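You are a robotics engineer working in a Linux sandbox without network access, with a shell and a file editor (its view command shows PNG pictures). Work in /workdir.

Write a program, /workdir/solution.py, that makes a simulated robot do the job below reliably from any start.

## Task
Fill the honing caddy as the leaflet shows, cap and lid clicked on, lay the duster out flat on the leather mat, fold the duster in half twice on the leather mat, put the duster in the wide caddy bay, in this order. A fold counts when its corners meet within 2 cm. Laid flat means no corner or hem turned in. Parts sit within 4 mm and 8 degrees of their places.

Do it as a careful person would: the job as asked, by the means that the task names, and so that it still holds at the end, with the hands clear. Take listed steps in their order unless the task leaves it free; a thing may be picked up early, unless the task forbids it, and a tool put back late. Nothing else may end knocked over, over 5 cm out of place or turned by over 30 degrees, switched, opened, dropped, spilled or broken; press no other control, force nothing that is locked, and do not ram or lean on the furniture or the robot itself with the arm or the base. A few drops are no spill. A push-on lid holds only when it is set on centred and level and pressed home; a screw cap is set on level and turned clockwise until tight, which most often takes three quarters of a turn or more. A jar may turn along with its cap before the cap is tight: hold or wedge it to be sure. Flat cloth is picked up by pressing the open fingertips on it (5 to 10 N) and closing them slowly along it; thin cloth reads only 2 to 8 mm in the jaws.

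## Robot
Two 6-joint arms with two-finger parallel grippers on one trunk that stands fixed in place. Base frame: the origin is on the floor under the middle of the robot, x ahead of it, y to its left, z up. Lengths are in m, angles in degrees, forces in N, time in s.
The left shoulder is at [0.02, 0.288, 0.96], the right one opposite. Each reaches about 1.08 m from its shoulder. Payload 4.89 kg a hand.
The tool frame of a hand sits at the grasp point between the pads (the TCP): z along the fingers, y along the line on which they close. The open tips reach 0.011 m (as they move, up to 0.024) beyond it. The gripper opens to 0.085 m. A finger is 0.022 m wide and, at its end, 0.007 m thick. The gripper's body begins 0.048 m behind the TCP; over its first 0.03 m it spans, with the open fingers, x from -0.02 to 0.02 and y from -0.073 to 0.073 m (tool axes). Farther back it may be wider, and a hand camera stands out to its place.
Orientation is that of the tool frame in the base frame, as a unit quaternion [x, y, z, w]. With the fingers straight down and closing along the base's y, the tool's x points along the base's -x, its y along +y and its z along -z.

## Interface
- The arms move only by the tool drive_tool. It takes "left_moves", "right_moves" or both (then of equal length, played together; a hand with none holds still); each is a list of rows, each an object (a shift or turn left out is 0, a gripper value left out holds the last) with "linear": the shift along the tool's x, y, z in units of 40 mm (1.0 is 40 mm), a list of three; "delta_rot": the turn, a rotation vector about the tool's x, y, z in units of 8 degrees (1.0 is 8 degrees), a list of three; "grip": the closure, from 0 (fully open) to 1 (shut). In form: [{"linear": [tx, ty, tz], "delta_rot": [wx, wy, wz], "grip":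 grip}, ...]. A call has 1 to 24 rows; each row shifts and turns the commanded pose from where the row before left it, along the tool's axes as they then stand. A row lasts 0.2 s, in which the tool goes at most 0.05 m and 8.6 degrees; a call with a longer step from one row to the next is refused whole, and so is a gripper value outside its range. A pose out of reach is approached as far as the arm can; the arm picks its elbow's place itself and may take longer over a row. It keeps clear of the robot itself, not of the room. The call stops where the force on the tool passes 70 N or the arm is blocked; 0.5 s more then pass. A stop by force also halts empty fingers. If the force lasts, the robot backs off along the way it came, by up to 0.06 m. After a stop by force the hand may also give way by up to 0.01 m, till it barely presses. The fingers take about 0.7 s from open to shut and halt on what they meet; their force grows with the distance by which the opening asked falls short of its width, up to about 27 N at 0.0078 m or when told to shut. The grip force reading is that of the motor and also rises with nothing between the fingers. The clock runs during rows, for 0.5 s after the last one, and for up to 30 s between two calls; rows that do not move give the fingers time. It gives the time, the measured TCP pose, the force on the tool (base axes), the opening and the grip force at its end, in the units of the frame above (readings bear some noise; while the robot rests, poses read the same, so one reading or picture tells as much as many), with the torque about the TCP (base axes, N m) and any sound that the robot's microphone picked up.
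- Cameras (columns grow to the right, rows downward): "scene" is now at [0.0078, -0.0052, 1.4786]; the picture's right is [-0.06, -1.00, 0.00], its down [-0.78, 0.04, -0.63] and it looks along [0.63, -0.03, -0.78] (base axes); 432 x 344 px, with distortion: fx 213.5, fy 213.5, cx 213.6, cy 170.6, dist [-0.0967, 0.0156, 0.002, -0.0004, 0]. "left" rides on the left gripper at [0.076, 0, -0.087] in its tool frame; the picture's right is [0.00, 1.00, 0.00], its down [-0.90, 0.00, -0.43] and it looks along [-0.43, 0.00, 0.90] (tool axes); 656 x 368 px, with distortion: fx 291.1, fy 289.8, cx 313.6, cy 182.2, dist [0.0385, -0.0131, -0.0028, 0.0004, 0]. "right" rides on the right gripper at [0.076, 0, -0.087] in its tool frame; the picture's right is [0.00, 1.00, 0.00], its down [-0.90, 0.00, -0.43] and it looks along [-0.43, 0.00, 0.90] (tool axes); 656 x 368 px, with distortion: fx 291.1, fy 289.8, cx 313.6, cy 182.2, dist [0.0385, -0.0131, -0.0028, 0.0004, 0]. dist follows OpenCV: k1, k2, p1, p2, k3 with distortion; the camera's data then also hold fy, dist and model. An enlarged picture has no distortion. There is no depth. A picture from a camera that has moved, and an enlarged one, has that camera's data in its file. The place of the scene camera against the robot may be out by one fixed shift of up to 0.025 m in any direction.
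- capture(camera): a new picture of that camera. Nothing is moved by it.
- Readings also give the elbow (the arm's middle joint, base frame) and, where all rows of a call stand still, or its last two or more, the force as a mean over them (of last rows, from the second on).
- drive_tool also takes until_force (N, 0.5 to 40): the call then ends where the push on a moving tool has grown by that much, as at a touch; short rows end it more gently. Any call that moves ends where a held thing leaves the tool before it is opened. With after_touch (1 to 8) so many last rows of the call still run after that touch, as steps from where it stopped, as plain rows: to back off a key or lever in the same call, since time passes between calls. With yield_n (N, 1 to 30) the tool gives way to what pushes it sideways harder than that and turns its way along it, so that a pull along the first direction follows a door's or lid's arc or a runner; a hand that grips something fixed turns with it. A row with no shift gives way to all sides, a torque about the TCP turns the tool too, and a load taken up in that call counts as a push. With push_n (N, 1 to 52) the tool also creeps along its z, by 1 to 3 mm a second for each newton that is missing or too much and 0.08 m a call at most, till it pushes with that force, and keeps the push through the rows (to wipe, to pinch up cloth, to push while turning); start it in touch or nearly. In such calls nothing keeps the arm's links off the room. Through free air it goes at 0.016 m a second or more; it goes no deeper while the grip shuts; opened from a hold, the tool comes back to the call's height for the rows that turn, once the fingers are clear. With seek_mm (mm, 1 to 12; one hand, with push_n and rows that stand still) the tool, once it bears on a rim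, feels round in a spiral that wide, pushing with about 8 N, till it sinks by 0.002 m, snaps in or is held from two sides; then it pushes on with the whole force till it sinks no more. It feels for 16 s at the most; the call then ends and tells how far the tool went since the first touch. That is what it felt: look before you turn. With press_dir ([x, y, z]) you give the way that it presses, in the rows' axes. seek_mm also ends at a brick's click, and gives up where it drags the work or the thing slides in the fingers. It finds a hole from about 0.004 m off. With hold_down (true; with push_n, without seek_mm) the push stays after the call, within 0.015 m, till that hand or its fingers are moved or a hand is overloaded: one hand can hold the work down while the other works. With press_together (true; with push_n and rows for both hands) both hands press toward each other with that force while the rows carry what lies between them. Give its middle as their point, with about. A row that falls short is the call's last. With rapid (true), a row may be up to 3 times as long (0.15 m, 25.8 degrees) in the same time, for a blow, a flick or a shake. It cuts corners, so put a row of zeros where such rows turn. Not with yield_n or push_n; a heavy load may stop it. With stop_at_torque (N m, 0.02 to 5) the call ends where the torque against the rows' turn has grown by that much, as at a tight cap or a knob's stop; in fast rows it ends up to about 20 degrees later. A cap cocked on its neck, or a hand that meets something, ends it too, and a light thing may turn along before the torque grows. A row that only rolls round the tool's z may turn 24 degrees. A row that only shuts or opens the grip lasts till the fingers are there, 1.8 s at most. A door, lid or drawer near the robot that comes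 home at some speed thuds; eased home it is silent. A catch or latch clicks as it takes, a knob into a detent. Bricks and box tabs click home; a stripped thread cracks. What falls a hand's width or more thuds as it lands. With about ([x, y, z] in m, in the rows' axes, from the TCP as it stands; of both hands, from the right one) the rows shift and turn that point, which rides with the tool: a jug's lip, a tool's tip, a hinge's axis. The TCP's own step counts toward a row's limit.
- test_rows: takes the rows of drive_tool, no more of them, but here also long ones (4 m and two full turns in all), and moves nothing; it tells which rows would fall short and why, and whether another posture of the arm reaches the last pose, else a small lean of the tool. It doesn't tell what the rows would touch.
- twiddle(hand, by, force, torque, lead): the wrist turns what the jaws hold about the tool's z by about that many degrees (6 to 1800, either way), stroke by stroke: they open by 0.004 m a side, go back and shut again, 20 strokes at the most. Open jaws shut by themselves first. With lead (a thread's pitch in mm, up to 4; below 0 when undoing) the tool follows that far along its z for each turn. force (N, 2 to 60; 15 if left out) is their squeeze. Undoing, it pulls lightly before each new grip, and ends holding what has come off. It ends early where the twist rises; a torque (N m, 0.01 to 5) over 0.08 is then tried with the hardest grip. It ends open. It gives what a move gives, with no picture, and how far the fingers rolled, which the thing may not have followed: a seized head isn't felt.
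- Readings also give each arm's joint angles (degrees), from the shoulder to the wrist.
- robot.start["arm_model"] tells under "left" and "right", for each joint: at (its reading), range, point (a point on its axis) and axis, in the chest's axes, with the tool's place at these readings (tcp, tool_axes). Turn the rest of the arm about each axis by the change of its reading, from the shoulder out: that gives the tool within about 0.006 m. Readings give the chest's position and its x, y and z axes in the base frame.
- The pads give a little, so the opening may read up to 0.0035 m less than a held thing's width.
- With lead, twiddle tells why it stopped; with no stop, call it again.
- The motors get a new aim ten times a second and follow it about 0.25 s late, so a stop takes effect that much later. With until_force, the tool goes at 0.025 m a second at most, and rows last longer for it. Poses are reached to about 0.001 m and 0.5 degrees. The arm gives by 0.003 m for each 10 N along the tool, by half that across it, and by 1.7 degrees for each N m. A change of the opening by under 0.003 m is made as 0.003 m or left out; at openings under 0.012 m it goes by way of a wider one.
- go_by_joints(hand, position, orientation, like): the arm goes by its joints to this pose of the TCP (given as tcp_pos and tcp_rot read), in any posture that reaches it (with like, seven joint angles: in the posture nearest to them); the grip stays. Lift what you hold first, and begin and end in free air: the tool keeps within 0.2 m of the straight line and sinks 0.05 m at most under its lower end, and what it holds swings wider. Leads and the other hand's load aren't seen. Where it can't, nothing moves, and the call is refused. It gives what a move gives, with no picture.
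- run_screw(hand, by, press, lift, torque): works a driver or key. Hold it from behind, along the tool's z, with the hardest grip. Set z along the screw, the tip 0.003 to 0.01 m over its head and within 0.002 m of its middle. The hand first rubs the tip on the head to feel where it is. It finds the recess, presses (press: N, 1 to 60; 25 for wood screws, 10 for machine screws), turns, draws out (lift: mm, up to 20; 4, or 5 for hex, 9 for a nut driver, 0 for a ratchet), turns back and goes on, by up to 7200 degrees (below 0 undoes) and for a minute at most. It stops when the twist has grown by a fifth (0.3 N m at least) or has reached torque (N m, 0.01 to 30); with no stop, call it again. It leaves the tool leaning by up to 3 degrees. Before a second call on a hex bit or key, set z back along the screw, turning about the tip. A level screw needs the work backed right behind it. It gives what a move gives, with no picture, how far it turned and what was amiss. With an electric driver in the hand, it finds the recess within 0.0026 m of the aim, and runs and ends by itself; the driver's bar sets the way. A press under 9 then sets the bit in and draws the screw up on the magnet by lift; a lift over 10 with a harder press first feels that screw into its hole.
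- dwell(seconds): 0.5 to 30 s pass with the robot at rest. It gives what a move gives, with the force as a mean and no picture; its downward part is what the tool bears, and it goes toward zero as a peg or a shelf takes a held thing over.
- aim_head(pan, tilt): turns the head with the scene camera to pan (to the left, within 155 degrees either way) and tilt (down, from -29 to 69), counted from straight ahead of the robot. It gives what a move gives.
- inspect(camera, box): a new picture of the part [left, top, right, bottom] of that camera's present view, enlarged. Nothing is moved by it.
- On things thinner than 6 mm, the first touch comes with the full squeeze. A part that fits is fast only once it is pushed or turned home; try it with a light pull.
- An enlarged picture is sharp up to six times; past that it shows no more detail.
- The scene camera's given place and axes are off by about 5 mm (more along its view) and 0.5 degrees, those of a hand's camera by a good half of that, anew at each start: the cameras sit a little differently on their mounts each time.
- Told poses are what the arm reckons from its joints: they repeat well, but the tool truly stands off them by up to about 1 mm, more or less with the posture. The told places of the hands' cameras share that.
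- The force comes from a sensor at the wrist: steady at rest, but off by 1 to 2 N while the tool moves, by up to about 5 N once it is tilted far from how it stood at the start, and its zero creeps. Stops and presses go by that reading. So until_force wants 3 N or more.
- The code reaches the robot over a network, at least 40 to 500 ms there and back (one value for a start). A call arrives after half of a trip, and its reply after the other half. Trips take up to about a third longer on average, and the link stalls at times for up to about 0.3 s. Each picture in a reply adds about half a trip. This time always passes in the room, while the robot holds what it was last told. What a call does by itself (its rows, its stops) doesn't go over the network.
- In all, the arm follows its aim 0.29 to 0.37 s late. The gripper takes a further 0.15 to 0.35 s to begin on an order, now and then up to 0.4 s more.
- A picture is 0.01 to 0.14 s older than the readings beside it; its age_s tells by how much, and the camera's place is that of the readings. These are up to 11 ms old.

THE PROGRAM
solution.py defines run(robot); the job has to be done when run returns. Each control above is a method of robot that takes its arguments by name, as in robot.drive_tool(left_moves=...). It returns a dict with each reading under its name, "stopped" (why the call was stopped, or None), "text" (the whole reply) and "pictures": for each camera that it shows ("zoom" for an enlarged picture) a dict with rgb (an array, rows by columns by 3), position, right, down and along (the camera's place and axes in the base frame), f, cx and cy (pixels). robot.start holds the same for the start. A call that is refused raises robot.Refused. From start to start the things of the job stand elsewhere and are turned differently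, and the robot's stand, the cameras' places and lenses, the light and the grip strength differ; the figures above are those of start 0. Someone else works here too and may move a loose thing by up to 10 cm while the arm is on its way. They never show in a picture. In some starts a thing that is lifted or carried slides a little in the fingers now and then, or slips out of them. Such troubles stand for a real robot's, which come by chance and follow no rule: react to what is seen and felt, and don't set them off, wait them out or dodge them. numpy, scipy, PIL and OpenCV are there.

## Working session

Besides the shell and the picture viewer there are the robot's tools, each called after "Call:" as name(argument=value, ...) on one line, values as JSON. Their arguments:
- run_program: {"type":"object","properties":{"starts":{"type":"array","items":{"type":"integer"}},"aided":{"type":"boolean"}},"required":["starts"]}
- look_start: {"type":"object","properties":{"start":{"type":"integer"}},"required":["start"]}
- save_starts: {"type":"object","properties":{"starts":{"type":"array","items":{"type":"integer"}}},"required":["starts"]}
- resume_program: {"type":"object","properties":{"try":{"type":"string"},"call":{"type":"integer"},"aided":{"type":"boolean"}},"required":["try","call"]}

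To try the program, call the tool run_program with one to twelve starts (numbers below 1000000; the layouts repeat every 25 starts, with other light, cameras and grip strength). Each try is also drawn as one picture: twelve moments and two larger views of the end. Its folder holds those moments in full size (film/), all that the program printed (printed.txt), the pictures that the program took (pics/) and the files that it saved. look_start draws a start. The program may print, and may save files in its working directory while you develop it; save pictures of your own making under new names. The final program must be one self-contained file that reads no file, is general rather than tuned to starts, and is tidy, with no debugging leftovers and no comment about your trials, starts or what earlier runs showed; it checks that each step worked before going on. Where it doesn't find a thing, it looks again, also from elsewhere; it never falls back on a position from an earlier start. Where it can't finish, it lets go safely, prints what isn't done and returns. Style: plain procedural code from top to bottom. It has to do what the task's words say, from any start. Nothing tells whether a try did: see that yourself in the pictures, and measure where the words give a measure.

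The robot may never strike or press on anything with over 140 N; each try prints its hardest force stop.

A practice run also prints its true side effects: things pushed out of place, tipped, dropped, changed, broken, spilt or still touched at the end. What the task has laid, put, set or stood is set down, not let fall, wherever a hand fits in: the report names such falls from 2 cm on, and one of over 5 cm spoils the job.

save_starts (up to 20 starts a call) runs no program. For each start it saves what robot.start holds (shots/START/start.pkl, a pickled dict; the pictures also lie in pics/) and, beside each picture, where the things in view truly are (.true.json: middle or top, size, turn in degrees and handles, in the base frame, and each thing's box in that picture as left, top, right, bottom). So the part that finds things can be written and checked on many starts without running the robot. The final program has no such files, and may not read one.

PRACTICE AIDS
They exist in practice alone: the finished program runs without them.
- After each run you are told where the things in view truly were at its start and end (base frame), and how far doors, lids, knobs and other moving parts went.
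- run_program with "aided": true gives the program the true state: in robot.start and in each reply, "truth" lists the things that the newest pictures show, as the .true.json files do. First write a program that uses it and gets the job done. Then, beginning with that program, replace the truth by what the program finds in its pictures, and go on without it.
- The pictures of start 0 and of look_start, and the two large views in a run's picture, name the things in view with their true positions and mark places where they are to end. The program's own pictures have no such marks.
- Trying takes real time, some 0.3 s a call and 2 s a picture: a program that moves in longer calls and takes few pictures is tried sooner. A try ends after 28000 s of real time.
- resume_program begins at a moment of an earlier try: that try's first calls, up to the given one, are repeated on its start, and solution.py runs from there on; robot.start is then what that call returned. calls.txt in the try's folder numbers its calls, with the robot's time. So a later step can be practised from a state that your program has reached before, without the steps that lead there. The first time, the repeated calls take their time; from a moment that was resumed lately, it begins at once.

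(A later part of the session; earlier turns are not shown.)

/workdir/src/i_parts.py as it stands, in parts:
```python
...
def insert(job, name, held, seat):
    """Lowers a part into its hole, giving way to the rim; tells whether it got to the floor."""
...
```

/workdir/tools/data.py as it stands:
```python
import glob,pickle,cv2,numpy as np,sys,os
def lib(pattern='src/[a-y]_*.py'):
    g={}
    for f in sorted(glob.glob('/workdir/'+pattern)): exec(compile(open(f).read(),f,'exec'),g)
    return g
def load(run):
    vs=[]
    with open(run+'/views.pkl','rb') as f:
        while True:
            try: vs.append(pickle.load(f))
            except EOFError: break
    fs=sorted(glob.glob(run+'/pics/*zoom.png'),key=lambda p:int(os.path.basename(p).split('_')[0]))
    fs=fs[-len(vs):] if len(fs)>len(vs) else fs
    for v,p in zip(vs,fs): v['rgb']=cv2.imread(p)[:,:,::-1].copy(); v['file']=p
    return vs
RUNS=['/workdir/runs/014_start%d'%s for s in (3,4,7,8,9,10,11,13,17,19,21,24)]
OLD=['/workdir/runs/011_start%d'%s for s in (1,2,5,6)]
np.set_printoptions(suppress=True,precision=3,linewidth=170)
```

```bash
cd /workdir && cat src/j_cloth_see.py dev/x1.py dev/clothlib.py dev/cloth2.py dev/hook.py
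```

```text
# ---------------------------------------------------------------- seeing the duster (places count from the mat's middle)

SIDE = 0.24
MAT_HALF, MAT_THICK = 0.153, 0.003
MAT_CORNERS = box_corners(0, (0.14, 0.14, 0))


def flat(points, height=0.0):
    points = np.asarray(points, float)[..., :2]
    return np.concatenate([points, np.full_like(points[..., :1], height)], -1)


def leftward(way):
    return np.cross(UP, flat(way))


def cloth_map(job, views, middle, level):
    """The duster as seen from straight above, a pixel to the millimetre, or None."""
    origin = flat(middle, level) - [0.28, 0.28, 0]
    grid = apply(job["bench"], origin + flat(np.dstack(np.meshgrid(*[np.arange(560) / 1000] * 2))))
    pixels = [project(view, grid) for view in views]
    clear = np.array([sample(clear_area(view), at) > 0.99 for view, at in zip(views, pixels)])
    yellow = np.array([sample(cloth_patch(view).astype(np.float32), at) > 0.5 for view, at in zip(views, pixels)])
    area = np.all(yellow | ~clear, axis=0) & np.any(yellow & clear, axis=0)
    if area.sum() < 4000:
        return None
    rim = max(cv2.findContours(area.astype(np.uint8), cv2.RETR_EXTERNAL, cv2.CHAIN_APPROX_NONE)[0], key=len)[:, 0]
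    whole = ndimage.binary_erosion(clear.any(0), iterations=3)[rim[:, 1], rim[:, 0]].all()
    rim = ndimage.gaussian_filter1d(rim.astype(float), 1.2, axis=0, mode="wrap")
    marks = np.concatenate([[0], np.cumsum(norm(np.diff(rim, axis=0)))])
    rim = np.column_stack([np.interp(np.arange(marks[-1]), marks, column) for column in rim.T])
    shade = np.array([np.log(sample(view["rgb"], at).mean(2) + 4) for view, at in zip(views, pixels)])
    return {"origin": origin, "area": area, "raised": np.any(yellow & clear, axis=0) & ~area, "shade": shade,
            "rim": origin + flat(rim) / 1000, "whole": whole}


def get_to(job, hand, goal, opening):
    """Takes a hand to the goal, if need be by way of its resting place and with the other hand out of the way."""
    if travel(job, hand, goal, opening, ignore=["duster"]):
        return True
    return travel(job, hand, REST[hand], ignore=["duster"]) and travel(job, hand, goal, opening, ignore=["duster"])


def rest_left(job):
    if norm(tcp(job, "left")[:3, 3] - REST["left"][:3, 3]) > 0.02 and not travel(job, "left", REST["left"], 0.03, ignore=["duster"]):
        travel(job, "right", REST["right"], 0.03, ignore=["duster"])
        travel(job, "left", REST["left"], 0.03, ignore=["duster"])


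def see_cloth(job):
    """Looks at the duster from two sides, first where it should lie and then all round; None if it isn't found."""
    bench, around = job["bench"], job["cloth near"]
    rest_left(job)
    for middle, half in (((around.min(0) + around.max(0)) / 2, np.ptp(around, axis=0) / 2 + 0.03),
                         ((0, -0.15, 0), (0.3, 0.26, 0)), ((0.1, -0.05, 0), (0.35, 0.3, 0))):
        points = apply(bench, box_corners(flat(middle, 0.01), flat(half, 0.01)))
        views = [go_and_look(job, "right", points, 0.27 + half[1], bench[:3, :3] @ (slant, 0.15, -1)) for slant in (-0.2, 0.2)]
        cloth = cloth_map(job, [view for view in views if view], middle, MAT_THICK) if any(views) else None
        if cloth and cloth["whole"]:
            note_heap(job, next(filter(None, views)))
            return cloth
    return None


def near(cloth, point, reach):
    rows, columns = np.ogrid[:560, :560]
    x, y = 1000 * (point - cloth["origin"])[:2]
    return np.hypot(columns - x, rows - y) < 1000 * reach


def creases(cloth):
    """How sharply the brightness changes at each place inside the duster."""
    slopes = [ndimage.gaussian_gradient_magnitude(shade, 1.3) for shade in cloth["shade"]]
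    return np.mean(slopes, axis=0) * ndimage.binary_erosion(cloth["area"], iterations=5)


def straight_run(side):
    """How far a stretch of the outline keeps straight, and its way."""
    length = 25
    while length + 5 < len(side) and np.ptp(side[3:length + 5] @ leftward(unit(side[length + 5] - side[3]))) < 0.003 + length / 30000:
        length += 5
    return length / 1000, unit(side[min(length, 90)] - side[4])


def cloth_corners(cloth):
    """The points of the outline that may be true corners, in their order round it, each with its two hems."""
    rim, found, lines = cloth["rim"], [], creases(cloth)

    def angles(reach):
        before, after = unit(np.roll(rim, reach, 0) - rim), unit(np.roll(rim, -reach, 0) - rim)
        return np.degrees(np.arctan2(np.cross(before, after)[:, 2], (before * after).sum(1))) % 360

    close, wide = angles(6), angles(24)
    blunt = 0.4 * close + 0.6 * wide
    for k in np.flatnonzero((blunt == ndimage.minimum_filter1d(blunt, 51, mode="wrap")) & (blunt < 140)):
        runs, hems = zip(*[straight_run(rim[(k + way * np.arange(245)) % len(rim)]) for way in (-1, 1)])
        inward = unit(rim[k - 24] + rim[(k + 24) % len(rim)] - 2 * rim[k])
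        tip = rim[k] - 0.002 * inward
        doubt = lines[near(cloth, tip, 0.04)].sum() / 20 + cloth["raised"][near(cloth, tip, 0.025)].sum() / 200 + max(0, wide[k] - 97) / 15
        found.append({"tip": tip, "inward": inward, "hems": hems, "runs": runs, "angle": wide[k], "at": k, "doubt": doubt})
    return found


def cloth_square(cloth):
    """The four corners of a duster that lies more or less foursquare, by their order along and across the bench."""
    angle = wrap(cv2.minAreaRect((1000 * cloth["rim"][:, :2]).astype(np.float32))[2], 90)
    return np.array([[cloth["rim"][np.argmax(cloth["rim"] @ turn(UP, angle) @ (u, v, 0))] for v in (-1, 1)] for u in (-1, 1)])


def sides_of(square):
    """The lengths of the two sides that run along the bench, and of the two that run across it."""
    return norm(square[1] - square[0]), norm(square[:, 1] - square[:, 0])


def share_shown(cloth):
    return cloth["area"].sum() / (1000 * SIDE) ** 2


def lies_as(cloth, length, width, slack):
    """Whether the duster lies on the mat as a full rectangle of this size."""
    lengths, widths = sides_of(cloth_square(cloth))
    return (max(*abs(lengths - length), *abs(widths - width)) < slack and np.abs(cloth["rim"][:, :2]).max() < MAT_HALF
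            and abs(share_shown(cloth) * SIDE ** 2 - length * width) < slack * (length + width) / 2)
def experiment(robot):
    job = resumed(robot); job['cloth near'] = MAT_CORNERS
    def tell(tag):
        jaws(job, 'right'); jaws(job, 'left'); look(job, 'scene', apply(job['bench'], box_corners((0, 0, .05), (.1, .13, .05)))); state(job, tag)
    cloth = see_cloth(job); square = cloth_square(cloth)
    across = -leftward(unit((square[:, 1] - square[:, 0]).sum(0))); ahead = leftward(across)
    rim = cloth['rim']; mid = (np.max(rim @ ahead) + np.min(rim @ ahead)) / 2
    at = rim[abs(abs(rim @ ahead - mid) - .039) < .004] @ across
    H = mid * ahead + (at[at > at.mean()].mean() - .005) * across; O = mid * ahead + (at[at < at.mean()].mean() + .006) * across
    pinch(job, {'right': hand_on(job, H, across, .3), 'left': hand_on(job, O, -across, .3)}); 
    H, O = [fingertips(job, tcp(job, h)) for h in HANDS]
    def both(stops): return {'right': [hand_at(job, flat(H + f * ahead, h), across, l * ahead - .3 * np.hypot(1, l) * across) for f, h, l in stops], 'left': [hand_at(job, flat(O + f * ahead, h), -across, l * ahead + .3 * np.hypot(1, l) * across) for f, h, l in stops]}
    drive(job, both([(0, .06, 0)]), step=.015, rest=1); 
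    drive(job, both([(0, .115, 0)]), step=.015, rest=1); tell('up')
    drive(job, both([(.13, .115, .3), (.08, .07, .6), (0, .02, 1.1), (-.09, .015, 1.1)]), step=.015, rest=1); tell('down')
    unpinch(job, HANDS); see_cloth(job)

U, V = np.eye(3)[:2]
def own(job): return apply(inverse(job['bench']), job['robot'].truth['duster']['own_corners'])
def state(job, tag=''):
    if 'duster' not in job['robot'].truth: return log('CLOTH', tag)
    d = job['robot'].truth['duster']; c = own(job)
    log('CLOTH', tag, str(mm(c).round().astype(int).tolist()).replace(' ', ''), 'sides', mm(norm(c - np.roll(c, -1, 0))).round().astype(int), d['lies_open'], 'top', mm(d['top_z'] - .743), 'real', round(time.time() - _t0))
def jaws(job, hand): return look(job, hand, apply(tcp(job, hand), box_corners((0, 0, .03), (.02, .09, .05))))
def resumed(robot):
    job = new_job(robot); job.update(pickle.loads(SNAP)); return job
def after(name, then):
    f = globals()[name]
    def g(*a, **k):
        r = f(*a, **k); then(r, *a); return r
    globals()[name] = g
def before(name, first):
    f = globals()[name]
    def g(*a, **k):
        first(*a); return f(*a, **k)
    globals()[name] = g
after('see_cloth', lambda r, job, *a: state(job, 'area %.2f %s' % (share_shown(r), mm(sides_of(cloth_square(r))).ravel().round().astype(int)) if r else 'NOT SEEN'))
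after('pinch', lambda r, job, poses, *a: log('PINCH', mm(r), *['%s %.1f' % (h[0], 1000 * gap(job, h)) for h in poses]))
after('pinch', lambda r, job, poses, *a: (jaws(job, 'right'), state(job, 'pinched')))
after('plan_lay', lambda r, job, *a: log('PLAN', r and ('%+d' % r['toward'], r['drop'], {h: mm(fingertips(job, p[0])).round().tolist() for h, p in r['paths'].items()})))
before('trail', lambda job, *a: fingertips(job, tcp(job, 'right'))[2] > .05 and (look(job, 'scene', apply(job['bench'], box_corners((0, 0, .12), (.12, .15, .12)))), state(job, 'hang')))
before('smooth_out', lambda job, *a: (jaws(job, 'right'), jaws(job, 'left'), state(job, 'down')))
before('unpinch', lambda job, *a: (jaws(job, 'right'), state(job, 'down')))
for _n in ('lay', 'stretch', 'fold_once', 'fold_again', 'toss'): traced(_n)
def experiment(robot):
    job = new_job(robot); get_to_know(job); pick = int(abs(job['bench'][0, 3]) * 1e5) % 3
    cloth = lay_out(job)
    if not cloth: return
    for _ in range(2):
        if fold_once(job, cloth_square(cloth)): break
    cloth = see_cloth(job); inset = (.013, .03, .05)[pick]; log('INSET', inset)
    fold_again(job, cloth_square(cloth), inset); see_cloth(job)


# ---- development hooks
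import pickle, time, sys, traceback
np.set_printoptions(suppress=True, precision=1, linewidth=200)
_t0 = time.time(); _depth = [0]; _R = []
def log(*a):
    with open('log.txt', 'a') as f: print('#%d' % (_R[0].n if _R else 0), ' ' * _depth[0] + ' '.join(str(x) for x in a), file=f)
def mm(v): return (np.array(v) * 1000).round(1)
class Spy:
    def __init__(self, robot):
        self.r = robot; self.start = robot.start; self.Refused = robot.Refused; self.truth = {}; self.n = 0; self.see(robot.start); _R[:] = [self]
        if len(self.start.get('pictures') or {}) < 3:
            self.start = dict(robot.dwell(seconds=0.5)); self.start['pictures'] = {c: robot.capture(camera=c)['pictures'][c] for c in ('scene', 'left', 'right')}
    def see(self, reply):
        for t in reply.get('truth') or []: self.truth[t['name']] = t
    def __getattr__(self, name):
        def call(**k):
            self.n += 1
            r = getattr(self.r, name)(**k); self.see(r)
            extra = [l for l in r['text'].split('\n') if l and not l.startswith(('time', 'left_', 'right_', 'chest', 'head', 'left joints', 'right joints', 'taken')) and 'times; it has' not in l]
            extra = ' | '.join(extra).replace("the force on the tool changed by as much as was asked; the commanded pose now lies on the row's line, as far along as the tool got", 'touch').replace('; the commanded pose is now the measured one', '')[:250]
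            if name != 'inspect':
                hs = [h for h in ('left', 'right') if h + '_moves' in k]
                log('.', r.get('time'), {a: b for a, b in k.items() if 'moves' not in a and b}, *['%s%d %s F%s g%.1f' % (h[0], len(k[h + '_moves']), mm(r[h + '_tcp_pos']), np.array(r[h + '_contact_force']), 1000 * r[h + '_finger_gap']) for h in hs], ('!! ' + extra) if extra else '')
            return r
        return call
_look = look
def look(job, camera, points=None, margin=1.1):
    v = _look(job, camera, points, margin)
    r = job['robot']; v['n'] = r.n
    with open('views.pkl', 'ab') as f:
        pickle.dump(dict({k: x for k, x in v.items() if k in ('camera', 'f', 'centre', 'told', 'pose', 'hands', 'n', 'paint')}, truth=dict(r.truth), by=[sys._getframe(k).f_code.co_name for k in (1, 2)],
                         job={k: (dict(x) if isinstance(x, dict) else x) for k, x in job.items() if k not in ('robot', 'now', 'heard')}, now={k: x for k, x in job['now'].items() if k not in ('pictures', 'truth', 'arm_model')}), f)
    return v
def traced(name, show=None):
    if name not in globals(): return
    f = globals()[name]
    def g(*a, **k):
        if show is None: log('>', name, *[x for x in a if isinstance(x, str)])
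        _depth[0] += 1; t = time.process_time()
        try: r = f(*a, **k)
        finally: _depth[0] -= 1
        try: log('<', name, show(r, *a, **k) if show else (r if isinstance(r, (bool, np.bool_, str, type(None))) else 'ok'), '(%.0fs cpu)' % (time.process_time() - t) if time.process_time() - t > 2 else '')
        except Exception as e: log('< show failed', name, repr(e))
        return r
    globals()[name] = g
def _tl(T): j = solve_arm('right', T, 0); return '%d/b%d/r%d' % (np.degrees(np.arccos(-T[2, 2].clip(-1, 1))) + .5, j[2], j[5])
def _d(A, B): return '%s %s' % (mm(B[:3, 3] - A[:3, 3]), A[:3, :3] @ turn_between(A, B))
for _n in ('seat_part', 'take', 'insert', 'press_on', 'set_down', 'swing_caddy', 'fetch_early', 'survey', 'find_bench', 'get_to_know', 'find_caddy', 'put_aside', 'check_seat', 'check_caddy', 'lay_out', 'fold', 'stow', 'spread'): traced(_n)
traced('plan_step', lambda r, *a: r[0] and '%s cost %.1f %s -> %s' % (r[1], r[0]['cost'], _tl(r[0]['from'] @ r[0]['grasp']), _tl(r[0]['to'] @ r[0]['grasp'])))
_NAMES = {'brush': 'brass wire brush', 'bottle': 'honing oil bottle', 'pot': 'polishing paste pot', 'cap': 'nozzle cap', 'lid': 'paste pot lid', 'caddy': 'honing caddy', 'mat': 'leather mat'}
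def _off(job, name, T):
    t = job['robot'].truth.get(_NAMES.get(name, name))
    return 'TRUE off %s tilt %s' % (mm(t['centre'] - apply(T, SHAPES[name]['middle'])), t['tilt']) if t else ''
traced('held_as_seen', lambda r, job, view, name, held: _d(held, r) + _off(job, name, tcp(job, 'right') @ held))
_has = held_as_seen
def held_as_seen(job, view, name, held):
    with open('held.pkl', 'ab') as f: pickle.dump((view['n'], name, held), f)
    return _has(job, view, name, held)
traced('caddy_by_dots', lambda r, job, view, c, *a: '%d dots %s' % (r[1], _d(c @ pose(DOTS.mean(0)), r[0] @ pose(DOTS.mean(0)))))
traced('calibrate', lambda r, *a: '%s z %.1f' % (_d(np.eye(4), r[0]), r[1][2, 3] * 1000))
traced('find_parts', lambda r, job, *a: 'missing %s' % [n for n in SEATS if n not in job['things']])
_fit = fit
def fit(job, views, name, T, *a, **k):
    r = _fit(job, views, name, T, *a, **k); by = sys._getframe(1).f_code.co_name
    if by not in ('search', 'find_parts'): log('fit', by, name, _d(T, r[0]), 'match %.2f seen %.2f' % r[1:])
    return r
_travel = travel
def travel(*a, **k):
    r = _travel(*a, **k)
    if not r: log('!! travel failed', a[1], mm(a[2][:3, 3]))
    return r
_run = run
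def run(robot):
    robot = Spy(robot)
    try: (globals().get('experiment') or _run)(robot)
    except Exception: print(traceback.format_exc()[-700:]); log(traceback.format_exc())
    print('calls', robot.n, 'real', round(time.time() - _t0), 'cpu', round(time.process_time()))
```

```bash
cd /workdir && cat src/a_kin.py src/b_move.py src/c_cam.py
```

```text
import functools
import itertools

import cv2
import numpy as np
from scipy import ndimage, optimize, spatial
from scipy.spatial.transform import Rotation

UP = np.array([0.0, 0.0, 1.0])
MIRROR = np.diag([1.0, -1.0, 1.0, 1.0])


# ---------------------------------------------------------------- geometry

def unit(v):
    v = np.asarray(v, float)
    return v / np.maximum(np.linalg.norm(v, axis=-1, keepdims=True), 1e-12)


def norm(v):
    return np.linalg.norm(v, axis=-1)


def wrap(degrees, period=360.0):
    return (degrees + period / 2) % period - period / 2


def heading(degrees):
    return np.array([np.cos(np.radians(degrees)), np.sin(np.radians(degrees)), 0.0])


def bearing(v):
    return float(np.degrees(np.arctan2(v[1], v[0])))


def pose(place=(0, 0, 0), axes=np.eye(3)):
    T = np.eye(4)
    T[:3, :3], T[:3, 3] = axes, place
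    return T


def turn(axis, degrees):
    return Rotation.from_rotvec(unit(axis) * np.radians(degrees)).as_matrix()


def inverse(T):
    return pose(-T[:3, :3].T @ T[:3, 3], T[:3, :3].T)


def apply(T, points):
    return np.asarray(points, float) @ T[:3, :3].T + T[:3, 3]


def shifted(T, by):
    return pose(T[:3, 3] + by, T[:3, :3])


def turn_between(A, B):
    """The rotation vector, in degrees and in A's axes, that takes pose A to pose B."""
    return np.degrees(Rotation.from_matrix(A[:3, :3].T @ B[:3, :3]).as_rotvec())


def blend(A, B, share):
    spin = Rotation.from_rotvec(np.radians(turn_between(A, B)) * share).as_matrix()
    return pose(A[:3, 3] + share * (B[:3, 3] - A[:3, 3]), A[:3, :3] @ spin)


def tool_axes(z, x):
    """Tool axes with the fingers along z and the camera on the side nearest to x."""
    z = unit(z)
    y = unit(np.cross(z, x))
    return np.column_stack([np.cross(y, z), y, z])


# ---------------------------------------------------------------- the arms

ARM_BASE = np.array([0.06, -0.42, 0.96])
UPPER_ARM, FOREARM, WRIST_SIDE, WRIST_LINK, HAND_LENGTH = 0.425, 0.392, 0.134, 0.1, 0.242
JOINT_LOW = np.array([-170, -95, 5, -66, 15, -172])
JOINT_HIGH = np.array([170, 112, 160, 270, 165, 172])


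def solve_arm(hand, T, spare=3.0):
    """The six joint angles for a tool pose, or None where it is out of reach."""
    if hand == "left":
        T = MIRROR @ T @ MIRROR
    z = T[:3, 2]
    wrist = T[:3, 3] - HAND_LENGTH * z - ARM_BASE
    span = np.hypot(wrist[0], wrist[1])
    if span < WRIST_SIDE + 0.05:
        return None
    pan = np.arctan2(wrist[1], wrist[0]) - np.arcsin(WRIST_SIDE / span)
    out, side = np.array([np.cos(pan), np.sin(pan), 0]), np.array([-np.sin(pan), np.cos(pan), 0])
    pitch = np.arctan2(-z @ out, -z[2])
    link = np.cos(pitch) * out - np.sin(pitch) * UP
    knuckle = wrist - WRIST_LINK * link
    a, b = knuckle @ out, knuckle[2]
    cosine = (a * a + b * b - UPPER_ARM ** 2 - FOREARM ** 2) / (2 * UPPER_ARM * FOREARM)
    if abs(cosine) > 1:
        return None
    bend = np.arccos(cosine)
    lift = np.arctan2(a, b) - np.arctan2(FOREARM * np.sin(bend), UPPER_ARM + FOREARM * cosine)
    roll = np.arctan2(link @ T[:3, 1], -link @ T[:3, 0])
    joints = np.degrees([pan, lift, bend, lift + bend - pitch, np.arccos(np.clip(z @ side, -1, 1)), roll])
    if np.any(joints < JOINT_LOW + spare) or np.any(joints > JOINT_HIGH - spare):
        return None
    return joints


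def place_arm(hand, joints):
    """The tool pose for six joint angles, and balls (x, y, z, radius) that fill the arm's links."""
    pan, lift, bend, nod, swing, roll = np.radians(joints)
    out, side = np.array([np.cos(pan), np.sin(pan), 0]), np.array([-np.sin(pan), np.cos(pan), 0])
    pitch = lift + bend - nod
    link, below = np.cos(pitch) * out - np.sin(pitch) * UP, -np.sin(pitch) * out - np.cos(pitch) * UP
    elbow = UPPER_ARM * (np.sin(lift) * out + np.cos(lift) * UP)
    cuff = elbow + FOREARM * (np.sin(lift + bend) * out + np.cos(lift + bend) * UP)
    knuckle = cuff + WRIST_SIDE * side
    wrist = knuckle + WRIST_LINK * link
    z = np.cos(swing) * side + np.sin(swing) * below
    across = np.sin(swing) * side - np.cos(swing) * below
    x, y = np.sin(roll) * across - np.cos(roll) * link, np.cos(roll) * across + np.sin(roll) * link
    T = pose(ARM_BASE + wrist + HAND_LENGTH * z, np.column_stack([x, y, z]))
    links = [(elbow + 0.16 * side, elbow, 0.07, 3), (elbow, cuff, 0.05, 8), (cuff - 0.025 * side, knuckle, 0.05, 6),
             (knuckle - 0.025 * link, wrist, 0.05, 5), (wrist - 0.025 * z, wrist + 0.07 * z, 0.048, 4)]
    balls = np.vstack([np.column_stack([ARM_BASE + a + np.arange(n)[:, None] / (n - 1) * (b - a), np.full(n, radius)])
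                       for a, b, radius, n in links])
    if hand == "left":
        return MIRROR @ T @ MIRROR, balls * [1, -1, 1, 1]
    return T, balls


def tip_reach(opening):
    """How far the fingertips stand beyond the TCP at this opening."""
    return np.sqrt(0.0571 ** 2 - (opening / 2 - 0.0054) ** 2) - 0.0327


@functools.lru_cache(maxsize=None)
def gripper_balls(opening):
    """Balls (x, y, z, radius) that outline the gripper and its camera, in the tool frame."""
    half, tip = 500 * opening, 1000 * tip_reach(opening)
    finger = [(x, half + y, tip - z, 0) for x in (-11, -4, 4, 11) for y in (0.5, 7) for z in (0.5, 9, 18, 27, 36)]
    finger += [(x, half + 12.5, tip - z, 0) for x in (-7, 0, 7) for z in (8, 17, 26, 35)]
    joint, heel, crank = (half + 7, tip - 43), (half + 25, tip - 50), (55 + half / 5, -64 - half / 2)
    for a, b, width, n in ((joint, heel, 9, 3), (joint, (13, -77), 13, 6), (heel, crank, 8, 6)):
        finger += [(x, y, z, 6.5) for y, z in np.linspace(a, b, n) for x in (-width, 0, width)]
    body = [(0, y, z, 16) for y, z in ((-12, -63), (12, -63), (-26, -80), (0, -80), (26, -80), (-44, -78), (44, -78))]
    body += [(0, 0, -122, 40), (0, 0, -148, 40), (81, 0, -99, 21), (54, 0, -113, 9)]
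    return np.vstack([finger, np.array(finger) * [1, -1, 1, 1], body]) / 1000


def moved_balls(T, balls):
    return np.column_stack([apply(T, balls[:, :3]), balls[:, 3]])


def block(T, low, high, is_round=False):
    """A solid: the box between two corners in frame T, or the upright cylinder that fits into it."""
    low, high = np.array(low, float), np.array(high, float)
    return inverse(T @ pose((low + high) / 2)), (high - low) / 2, is_round


def stack_solids(solids):
    return tuple(np.array(column) for column in zip(*solids))


def distances(solids, points):
    """How far each point is from the nearest solid; below zero inside."""
    frames, halves, is_round = solids
    q = np.abs(points @ frames[:, :3, :3].transpose(0, 2, 1) + frames[:, None, :3, 3])
    q[is_round, :, 0] = np.hypot(q[is_round, :, 0], q[is_round, :, 1])
    q[is_round, :, 1] = 0
    q -= halves[:, None]
    return (norm(np.maximum(q, 0)) + np.minimum(q.max(-1), 0)).min(0)


def distance_to(solids, balls):
    return float((distances(solids, balls[:, :3]) - balls[:, 3]).min())


def distance_between(balls, others):
    return float((spatial.distance.cdist(balls[:, :3], others[:, :3]) - balls[:, 3:] - others[:, 3]).min())


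# ---------------------------------------------------------------- moving

def note(job, reply):
    job["now"] = reply
    job["heard"].append(reply["text"].lower())
    return reply


def tcp(job, hand):
    now = job["now"]
    return pose(now[hand + "_tcp_pos"], Rotation.from_quat(now[hand + "_tcp_rot"]).as_matrix())


def gap(job, hand):
    return job["now"][hand + "_finger_gap"]


def force(job, hand):
    return np.array(job["now"][hand + "_contact_force"])


def closure(opening):
    return float(np.clip(1 - opening / 0.085, 0, 1))


def row_between(A, B):
    return {"linear": (A[:3, :3].T @ (B[:3, 3] - A[:3, 3]) / 0.04).tolist(),
            "delta_rot": (turn_between(A, B) / 8).tolist()}


def drive(job, paths, step=0.04, spin=8.0, openings=None, rest=0, **options):
    """Takes each hand through its list of poses in straight lines; tells why it stopped early."""
    last = {hand: tcp(job, hand) for hand in paths}
    rows = {hand: [] for hand in paths}
    for goals in zip(*paths.values()):
        goals = dict(zip(paths, goals))
        count = int(max(1, *(np.ceil(max(norm(T[:3, 3] - last[hand][:3, 3]) / step,
                                         norm(turn_between(last[hand], T)) / spin))
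                             for hand, T in goals.items())))
        for hand, T in goals.items():
            stops = [blend(last[hand], T, k / count) for k in range(count + 1)]
            rows[hand] += [row_between(A, B) for A, B in zip(stops, stops[1:])]
        last = goals
    for hand in paths:
        rows[hand] += [{"linear": [0, 0, 0]} for _ in range(rest)]
        if openings and hand in openings:
            rows[hand][0]["grip"] = closure(openings[hand])
    for first in range(0, len(rows[hand]), 24):
        moves = {hand + "_moves": rows[hand][first:first + 24] for hand in paths}
        reply = note(job, job["robot"].drive_tool(**moves, **options))
        if reply["stopped"]:
            return reply["stopped"]
    return None


def grip(job, hand, opening):
    note(job, job["robot"].drive_tool(**{hand + "_moves": [{"grip": closure(opening)}, {"linear": [0, 0, 0]}]}))
    return gap(job, hand)


def joints_of(job, hand):
    return np.delete(np.array(job["now"][hand + "_joint angles"], float), 2)


def other(hand):
    return "left" if hand == "right" else "right"


def arm_balls(hand, joints, opening):
    T, links = place_arm(hand, joints)
    return np.vstack([links, moved_balls(T, gripper_balls(round(opening, 3)))])


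def sweep(stops):
    """Joint angles in small steps through a list of postures."""
    legs = [np.linspace(a, b, 2 + int(np.max(np.abs(b - a) / [2.5, 2.5, 5, 6, 6, 8])))[1:] for a, b in zip(stops, stops[1:])]
    return np.vstack(legs)


def find_route(job, hand, goal, opening, solids, load=None):
    """Tool poses that lead to the goal clear of the room, the things and the other arm, or None."""
    here, there = joints_of(job, hand), solve_arm(hand, goal, spare=0)
    if there is None:
        return None
    mate = arm_balls(other(hand), joints_of(job, other(hand)), gap(job, other(hand)))
    mate = mate[mate[:, 3] > 0.005]

    def room(joints):
        balls = arm_balls(hand, joints, opening)
        if load is not None:
            balls = np.vstack([balls, moved_balls(place_arm(hand, joints)[0], load)])
        return min(distance_to(solids, balls), distance_between(balls[::2], mate) - 0.01)

    def raised(joints, by):
        return joints - by * np.array([0, 1.3, -0.6, 0.7, 0, 0])

    ends = min(room(here), room(there))
    best, best_path = min(0.002, ends - 0.002), None
    for first, last in sorted(itertools.product((0, 3, 7, 13, 21), repeat=2), key=sum):
        path = sweep([here, raised(here, first), raised(there, last), there])
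        if np.any(path < JOINT_LOW - 3) or np.any(path > JOINT_HIGH + 3):
            continue
        least = np.inf
        for joints in path[np.argsort(np.arange(len(path)) % 4, kind="stable")]:
            least = min(least, room(joints))
            if least <= best:
                break
        if least > best:
            best, best_path = least, path
        if best > min(0.02, ends - 0.002) and best_path is not None:
            break
    if best_path is None:
        return None
    return [place_arm(hand, joints)[0] for joints in best_path[:-1]] + [goal]


def thinned(start, path, step, spin):
    """The path redrawn as poses that lie one full row apart."""
    path = [start] + path
    lengths = [max(norm(B[:3, 3] - A[:3, 3]) / step, norm(turn_between(A, B)) / spin, 1e-6) for A, B in zip(path, path[1:])]
    marks = np.concatenate([[0], np.cumsum(lengths)])
    places = np.interp(np.linspace(0, marks[-1], int(marks[-1]) + 2)[1:-1], marks, np.arange(len(path)))
    return [blend(path[int(k)], path[int(k) + 1], k % 1) for k in places] + [path[-1]]


def travel(job, hand, goal, opening=None, load=None, ignore=(), rest=1):
    """Takes a hand through free air to the goal; tells whether it got there."""
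    width = gap(job, hand) if opening is None else opening
    path = find_route(job, hand, goal, width, obstacles(job, ignore), load)
    if path is None:
        return False
    pace = 1.0 if load is not None else 1.8
    path = thinned(tcp(job, hand), path, 0.046 * pace, 8.0 * pace)
    drive(job, {hand: path}, step=0.049 * pace, spin=8.5 * pace, rest=rest, rapid=pace > 1,
          openings=None if opening is None else {hand: opening})
    return norm(tcp(job, hand)[:3, 3] - goal[:3, 3]) < 0.008 and norm(turn_between(tcp(job, hand), goal)) < 4


# ---------------------------------------------------------------- cameras

CAMERA_MOUNT = pose([0.0762, 0, -0.0866], np.array([[0, 1, 0], [-0.9028, 0, -0.43], [-0.43, 0, 0.9028]]).T)
FINGER_MARK = np.array([0.011, 0.0468, 0.008])


def told_camera_pose(picture):
    axes = np.column_stack([picture["right"], picture["down"], picture["along"]])
    return pose(picture["position"], Rotation.from_matrix(axes).as_matrix())


def project(view, points):
    q = apply(inverse(view["pose"]), points)
    return q[..., :2] / np.maximum(q[..., 2:], 1e-3) * view["f"] + view["centre"]


def rays(view, pixels):
    flat = (np.asarray(pixels, float) - view["centre"]) / view["f"]
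    return unit(np.concatenate([flat, np.ones_like(flat[..., :1])], -1)) @ view["pose"][:3, :3].T


def on_level(view, pixels, height):
    eye, way = view["pose"][:3, 3], rays(view, pixels)
    return eye + way * (height - eye[2]) / np.minimum(way[..., 2:], -1e-3)


def look(job, camera, points=None, margin=1.1):
    """An undistorted picture, enlarged to just hold the given points."""
    lens = job["robot"].start["pictures"][camera]
    size = np.array(lens["rgb"].shape[1::-1])
    middle, half = size / 2, size / 2
    if points is not None:
        told = job["head"] if camera == "scene" else tcp(job, camera) @ CAMERA_MOUNT
        whole = {"pose": told @ job["mount error"][camera], "f": lens["f"], "centre": (lens["cx"], lens["cy"])}
        pixels = np.clip(project(whole, points), 0, size)
        half = half * np.clip(margin * np.max(np.ptp(pixels, axis=0) / size), 1 / 6, 1)
        middle = np.clip((pixels.min(0) + pixels.max(0)) / 2, half, size - half)
    box = np.round([*(middle - half), *(middle + half)]).astype(int).tolist()
    picture = job["robot"].inspect(camera=camera, box=box)["pictures"]["zoom"]
    told = told_camera_pose(picture)
    if camera not in job["paint"]:
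        job["paint"][camera] = bench_paint(picture["rgb"])
    return {"camera": camera, "rgb": picture["rgb"].astype(np.float32), "paint": job["paint"][camera],
            "f": picture["f"], "centre": np.array([picture["cx"], picture["cy"]]),
            "told": told, "pose": told @ job["mount error"][camera],
            "hands": {hand: (tcp(job, hand), gap(job, hand)) for hand in ("left", "right")}}


def box_corners(middle, half):
    return np.array(middle) + np.array(half) * np.array(list(itertools.product((-1, 1), repeat=3)))


def viewing_pose(points, sight, distance, camera_side):
    """The tool pose whose camera sees the points along this line of sight, as clear of the fingers as may be."""
    eye, axes = np.mean(points, axis=0) - distance * unit(sight), tool_axes(sight, camera_side)
    seen = (points - eye) @ axes
    axes = axes @ turn([0, 1, 0], np.clip(np.degrees(np.arctan2(seen[:, 0], seen[:, 2])).max() - 4, 16, 30))
    return pose(eye - axes @ CAMERA_MOUNT[:3, 3], axes)


def go_and_look(job, hand, points, distance, sight=-UP, camera_side=None):
    """A picture of the points, taken from as near to the wished line of sight as the arm gets."""
    target, solids = np.mean(points, axis=0), obstacles(job)
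    outward = unit((target - ARM_BASE * [1, 1 if hand == "right" else -1, 1]) * [1, 1, 0])
    camera_side = -job["bench"][:3, 1] if camera_side is None else camera_side
    for lean, swing in itertools.product((0, 0.12, 0.25, 0.4, 0.6, 0.8, 1.1, 1.5), (0, 30, -30, 60)):
        T = viewing_pose(points, unit(sight) + lean * turn(UP, swing) @ outward, distance, camera_side)
        joints = solve_arm(hand, T, spare=10)
        if joints is not None and distance_to(solids, arm_balls(hand, joints, 0.085)) > 0.02:
            if travel(job, hand, T, opening=0.085, rest=2):
                return look(job, hand, points)
    return None
```

```bash
cd /workdir && cat tools/build.sh tools/ed.py tools/lg.sh tools/pic.py tools/seq.py tools/snap.py; ls runs | tail -20; grep -E 'CLOTH|PINCH|PLAN|!!' runs/036_start0/log.txt runs/037_start0/log.txt runs/038_start0/log.txt | cut -c1-250
```

```text
#!/bin/bash
# build.sh [dev files...] ; no args = clean
cd /workdir; cat src/*.py "$@" > solution.py; python -c "
import ast;exec(compile(open('solution.py').read(),'s','exec'),{})"; python -m pyflakes solution.py 2>/dev/null | grep -v redefinition | head
def sub(f,a,b):
    f='/workdir/'+f; s=open(f).read(); assert s.count(a)==1,(f,a,s.count(a)); open(f,'w').write(s.replace(a,b))
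def between(f,a,b,new):
    f='/workdir/'+f; s=open(f).read(); i=s.index(a); j=s.index(b,i) if b else len(s); open(f,'w').write(s[:i]+new+s[j:])
#!/bin/bash
for r in "$@"; do echo "== $r"; grep -E -v '^#[0-9]* +\. [^!]*$' /workdir/runs/$r/log.txt | grep -v ': touch$' | cut -c1-${W:-170}; done
import sys; sys.path.insert(0,'/workdir/tools')
from data import *
# pic.py cols height run sel... ; sel = call number or name of the calling function
os.system("rm -f /workdir/pics/m1.png"); ims=[]; c,H=int(sys.argv[1]),int(sys.argv[2]); W=H*16//9+2
for a in sys.argv[3:]:
    if a[0]=='0' and '_' in a or 'start' in a: vs=load('/workdir/runs/'+a); run=a; continue
    for v in vs:
        if str(v['n']) in a.split(',') or set(a.split(','))&set(v['by']) or a=='all':
            im=v['rgb'][:,:,::-1]; im=cv2.resize(im,(int(im.shape[1]*H/im.shape[0]),H),interpolation=cv2.INTER_AREA); im=np.pad(im,((0,0),(0,W-im.shape[1]),(0,0)))
            cv2.putText(im,'%s #%d'%(run[4:],v['n']),(3,13),0,.45,(255,255,255),1); ims.append(im)
while len(ims)%c: ims.append(0*ims[0])
cv2.imwrite('/workdir/pics/m1.png',np.vstack([np.hstack(ims[k:k+c]) for k in range(0,len(ims),c)]))
import sys; sys.path.insert(0,'/workdir/tools')
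from data import *
globals().update(lib())
# seq.py px_per_mm run... : one row of top views (2nd of each see_cloth pair) per run; label = action that led to it
k=float(sys.argv[1]); rows=[]; R=int(os.environ.get('R',165)); lo,hi=map(int,os.environ.get('N','1,12').split(','))
for a in sys.argv[2:]:
    vs=[v for v in load('/workdir/runs/'+a) if 'see_cloth' in v['by']]; vs=[v for v,w in zip(vs,vs[1:]+[{'n':1e9}]) if w['n']-v['n']>2]
    L=[(int(l.split()[0][1:]),l) for l in open('/workdir/runs/%s/log.txt'%a) if l[0]=='#']; ims=[]; last=0
    for v in vs:
        lab=' '.join((l.split("'")[1]+l.split(',')[1] if 'PLAN (' in l else l.split('<')[1].split()[0][:9]+('!' if 'False' in l else '') if '<' in l and any(w in l for w in('stretch','fold','stow','lay False','toss')) else '') for n,l in L if last<=n<v['n']).split(); last=v['n']
        B=v['job']['bench']; g=flat(np.dstack(np.meshgrid(np.arange(-R,R,1/k),np.arange(R,-R,-1/k)))/1000,.004)
        im=sample(v['rgb'].astype(np.float32),project(v,apply(B,g)))[:,:,::-1]; im=np.clip(im*215/np.percentile(im[...,2],97),0,255).astype(np.uint8).copy()
        if 'duster' in v['truth']:
            for j,p in enumerate(apply(inverse(B),v['truth']['duster']['own_corners'])*1000): cv2.circle(im,(int((p[0]+R)*k),int((R-p[1])*k)),3,[(0,0,255),(255,0,0),(0,255,0),(255,255,255)][j],1)
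        cv2.putText(im,'%s #%d %s'%(a[9:],v['n'],' '.join(lab)),(2,10),0,.38,(255,255,255),1); ims.append(im)
    rows.append(ims[lo:hi] if hi else ims[lo:])
n=max(map(len,rows)); cv2.imwrite('/workdir/pics/m1.png',np.vstack([np.hstack(r+[0*im]*(n-len(r))) for r in rows]))
import sys; sys.path.insert(0,'/workdir/tools')
from data import *
# snap.py RUN CALL -> dev/snap.py
v=[v for v in load('/workdir/runs/'+sys.argv[1]) if v['n']<=int(sys.argv[2])][-1]
open('/workdir/dev/snap.py','w').write('\nSNAP = %r\n'%pickle.dumps(v['job'])); print(v['n'],list(v['job']))
025_start10
025_start11
025_start2
025_start3
025_start5
025_start6
025_start8
026_start0
027_start0
028_start0
029_start0
030_start0
031_start0
032_start0
033_start0
034_start0
035_start0
036_start0
037_start0
038_start0
runs/036_start0/log.txt:#4 CLOTH area 1.03 [243 230 232 238] [[127,-118,4],[-106,-127,13],[-121,106,6],[109,113,13]] sides [233 233 230 232] 0.95 top 13.0 real 93
runs/036_start0/log.txt:#8  . 351.6 {'until_force': 5} r5 [579.1   7.  759.7] F[-0.3  0.2  1.4] g72.0 !! stopped in row 5 (right hand): touch
runs/036_start0/log.txt:#9  . 353.5 {'until_force': 5} l5 [721.1 161.1 760.1] F[-0.2 -0.5  1.5] g72.0 !! stopped in row 5 (left hand): touch
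runs/036_start0/log.txt:#12  PINCH 2.1 r 2.3 l 2.1
runs/036_start0/log.txt:#13  CLOTH pinched [[96,-128,4],[-71,-125,13],[-89,108,4],[86,116,12]] sides [167 234 176 244] 0.75 top 28.0 real 149
runs/036_start0/log.txt:#15  CLOTH hang [[50,-131,4],[-48,-118,11],[-52,115,4],[55,112,8]] sides [ 99 234 108 243] 0.47 top 93.0 real 157
runs/036_start0/log.txt:#17  CLOTH down [[42,-128,5],[50,-106,4],[53,121,4],[52,113,17]] sides [ 23 228  16 241] 0.49 top 24.0 real 190
runs/036_start0/log.txt:#24 CLOTH area 0.51 [118 113 231 227] [[42,-128,4],[50,-106,4],[53,121,4],[55,113,16]] sides [ 23 228  15 241] 0.5 top 23.0 real 209
runs/037_start0/log.txt:#4 CLOTH area 0.51 [118 115 230 227] [[42,-128,4],[50,-106,4],[53,121,4],[55,113,16]] sides [ 23 228  15 241] 0.5 top 23.0 real 143
runs/037_start0/log.txt:#8 . 402.7 {'until_force': 5} r5 [687.4  49.1 761. ] F[-0.8 -0.6  1.9] g72.0 !! stopped in row 5 (right hand): touch
runs/037_start0/log.txt:#9 . 404.5 {'until_force': 5} l5 [616.6 116.  762.4] F[ 0.5 -1.3  1. ] g72.5 !! stopped in row 5 (left hand): touch
runs/037_start0/log.txt:#16 PINCH 2.3 r 2.7 l 2.3
runs/037_start0/log.txt:#17 CLOTH pinched [[49,-102,4],[65,-88,4],[58,81,4],[52,65,8]] sides [ 22 168  18 167] 0.37 top 35.0 real 224
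runs/037_start0/log.txt:#20 CLOTH pinched [[49,-102,4],[65,-88,4],[58,81,4],[52,65,8]] sides [ 22 168  18 167] 0.37 top 35.0 real 228
runs/037_start0/log.txt:#24 CLOTH half [[44,-80,6],[57,-75,4],[52,75,4],[48,58,7]] sides [ 14 151  18 139] 0.31 top 84.0 real 240
runs/037_start0/log.txt:#28 CLOTH up [[27,-32,25],[40,0,14],[50,7,11],[45,17,28]] sides [36 12 21 53] 0.11 top 139.0 real 253
runs/037_start0/log.txt:#32 CLOTH down [[30,10,5],[43,55,6],[48,62,7],[42,48,11]] sides [47  8 16 40] 0.24 top 30.0 real 284
runs/037_start0/log.txt:#33 CLOTH down [[30,10,5],[43,55,6],[48,62,7],[42,48,11]] sides [47  8 16 40] 0.24 top 30.0 real 286
runs/037_start0/log.txt:#40 CLOTH area 0.23 [103 115  98 111] [[30,10,4],[42,56,7],[48,65,7],[47,51,11]] sides [48 10 14 45] 0.24 top 35.0 real 305
runs/038_start0/log.txt:#4 CLOTH area 0.52 [119 114 230 227] [[42,-128,4],[50,-106,4],[53,121,4],[55,113,16]] sides [ 23 228  15 241] 0.5 top 23.0 real 10
runs/038_start0/log.txt:#8 . 402.8 {'until_force': 5} r5 [687.2  49.3 761.1] F[-0.6 -0.4  1.5] g72.0 !! stopped in row 5 (right hand): touch
runs/038_start0/log.txt:#9 . 404.7 {'until_force': 5} l5 [616.3 115.9 762.1] F[-0.6 -1.2  1.6] g72.9 !! stopped in row 5 (left hand): touch
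runs/038_start0/log.txt:#12 PINCH 2.7 r 2.7 l 6.1
runs/038_start0/log.txt:#13 CLOTH pinched [[56,-92,9],[64,-88,4],[58,84,4],[55,70,9]] sides [ 11 172  15 162] 0.37 top 37.0 real 100
runs/038_start0/log.txt:#18 CLOTH up [[42,-39,35],[50,10,21],[52,10,23],[53,29,48]] sides [52  4 32 71] 0.13 top 139.0 real 125
runs/038_start0/log.txt:#23 CLOTH down [[50,-30,4],[51,9,10],[62,2,7],[58,-17,14]] sides [39 14 20 18] 0.23 top 35.0 real 179
runs/038_start0/log.txt:#24 CLOTH down [[50,-30,4],[51,9,10],[62,2,7],[58,-17,14]] sides [39 14 20 18] 0.23 top 35.0 real 180
runs/038_start0/log.txt:#31 CLOTH area 0.24 [102 115 116  97] [[50,-30,4],[52,9,9],[62,2,7],[60,-12,12]] sides [40 12 16 22] 0.24 top 31.0 real 208
```

```bash
cd /workdir && python tools/pic.py 3 300 038_start0 all && python - <<'E'
import sys; sys.path.insert(0,'tools')
from data import *
vs=load('/workdir/runs/038_start0')
print(vs[-1]['truth']['duster'])
E
```

```text
{'name': 'duster', 'centre': [0.614, 0.049, 0.753], 'corners': [[0.61, 0.13, 0.753], [0.539, 0.05, 0.748], [0.621, -0.018, 0.75], [0.695, 0.048, 0.747]], 'top_z': 0.774, 'own_corners': [[0.664, 0.033, 0.744], [0.693, 0.06, 0.749], [0.695, 0.048, 0.747], [0.683, 0.039, 0.752]], 'lies_open': 0.24}
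```

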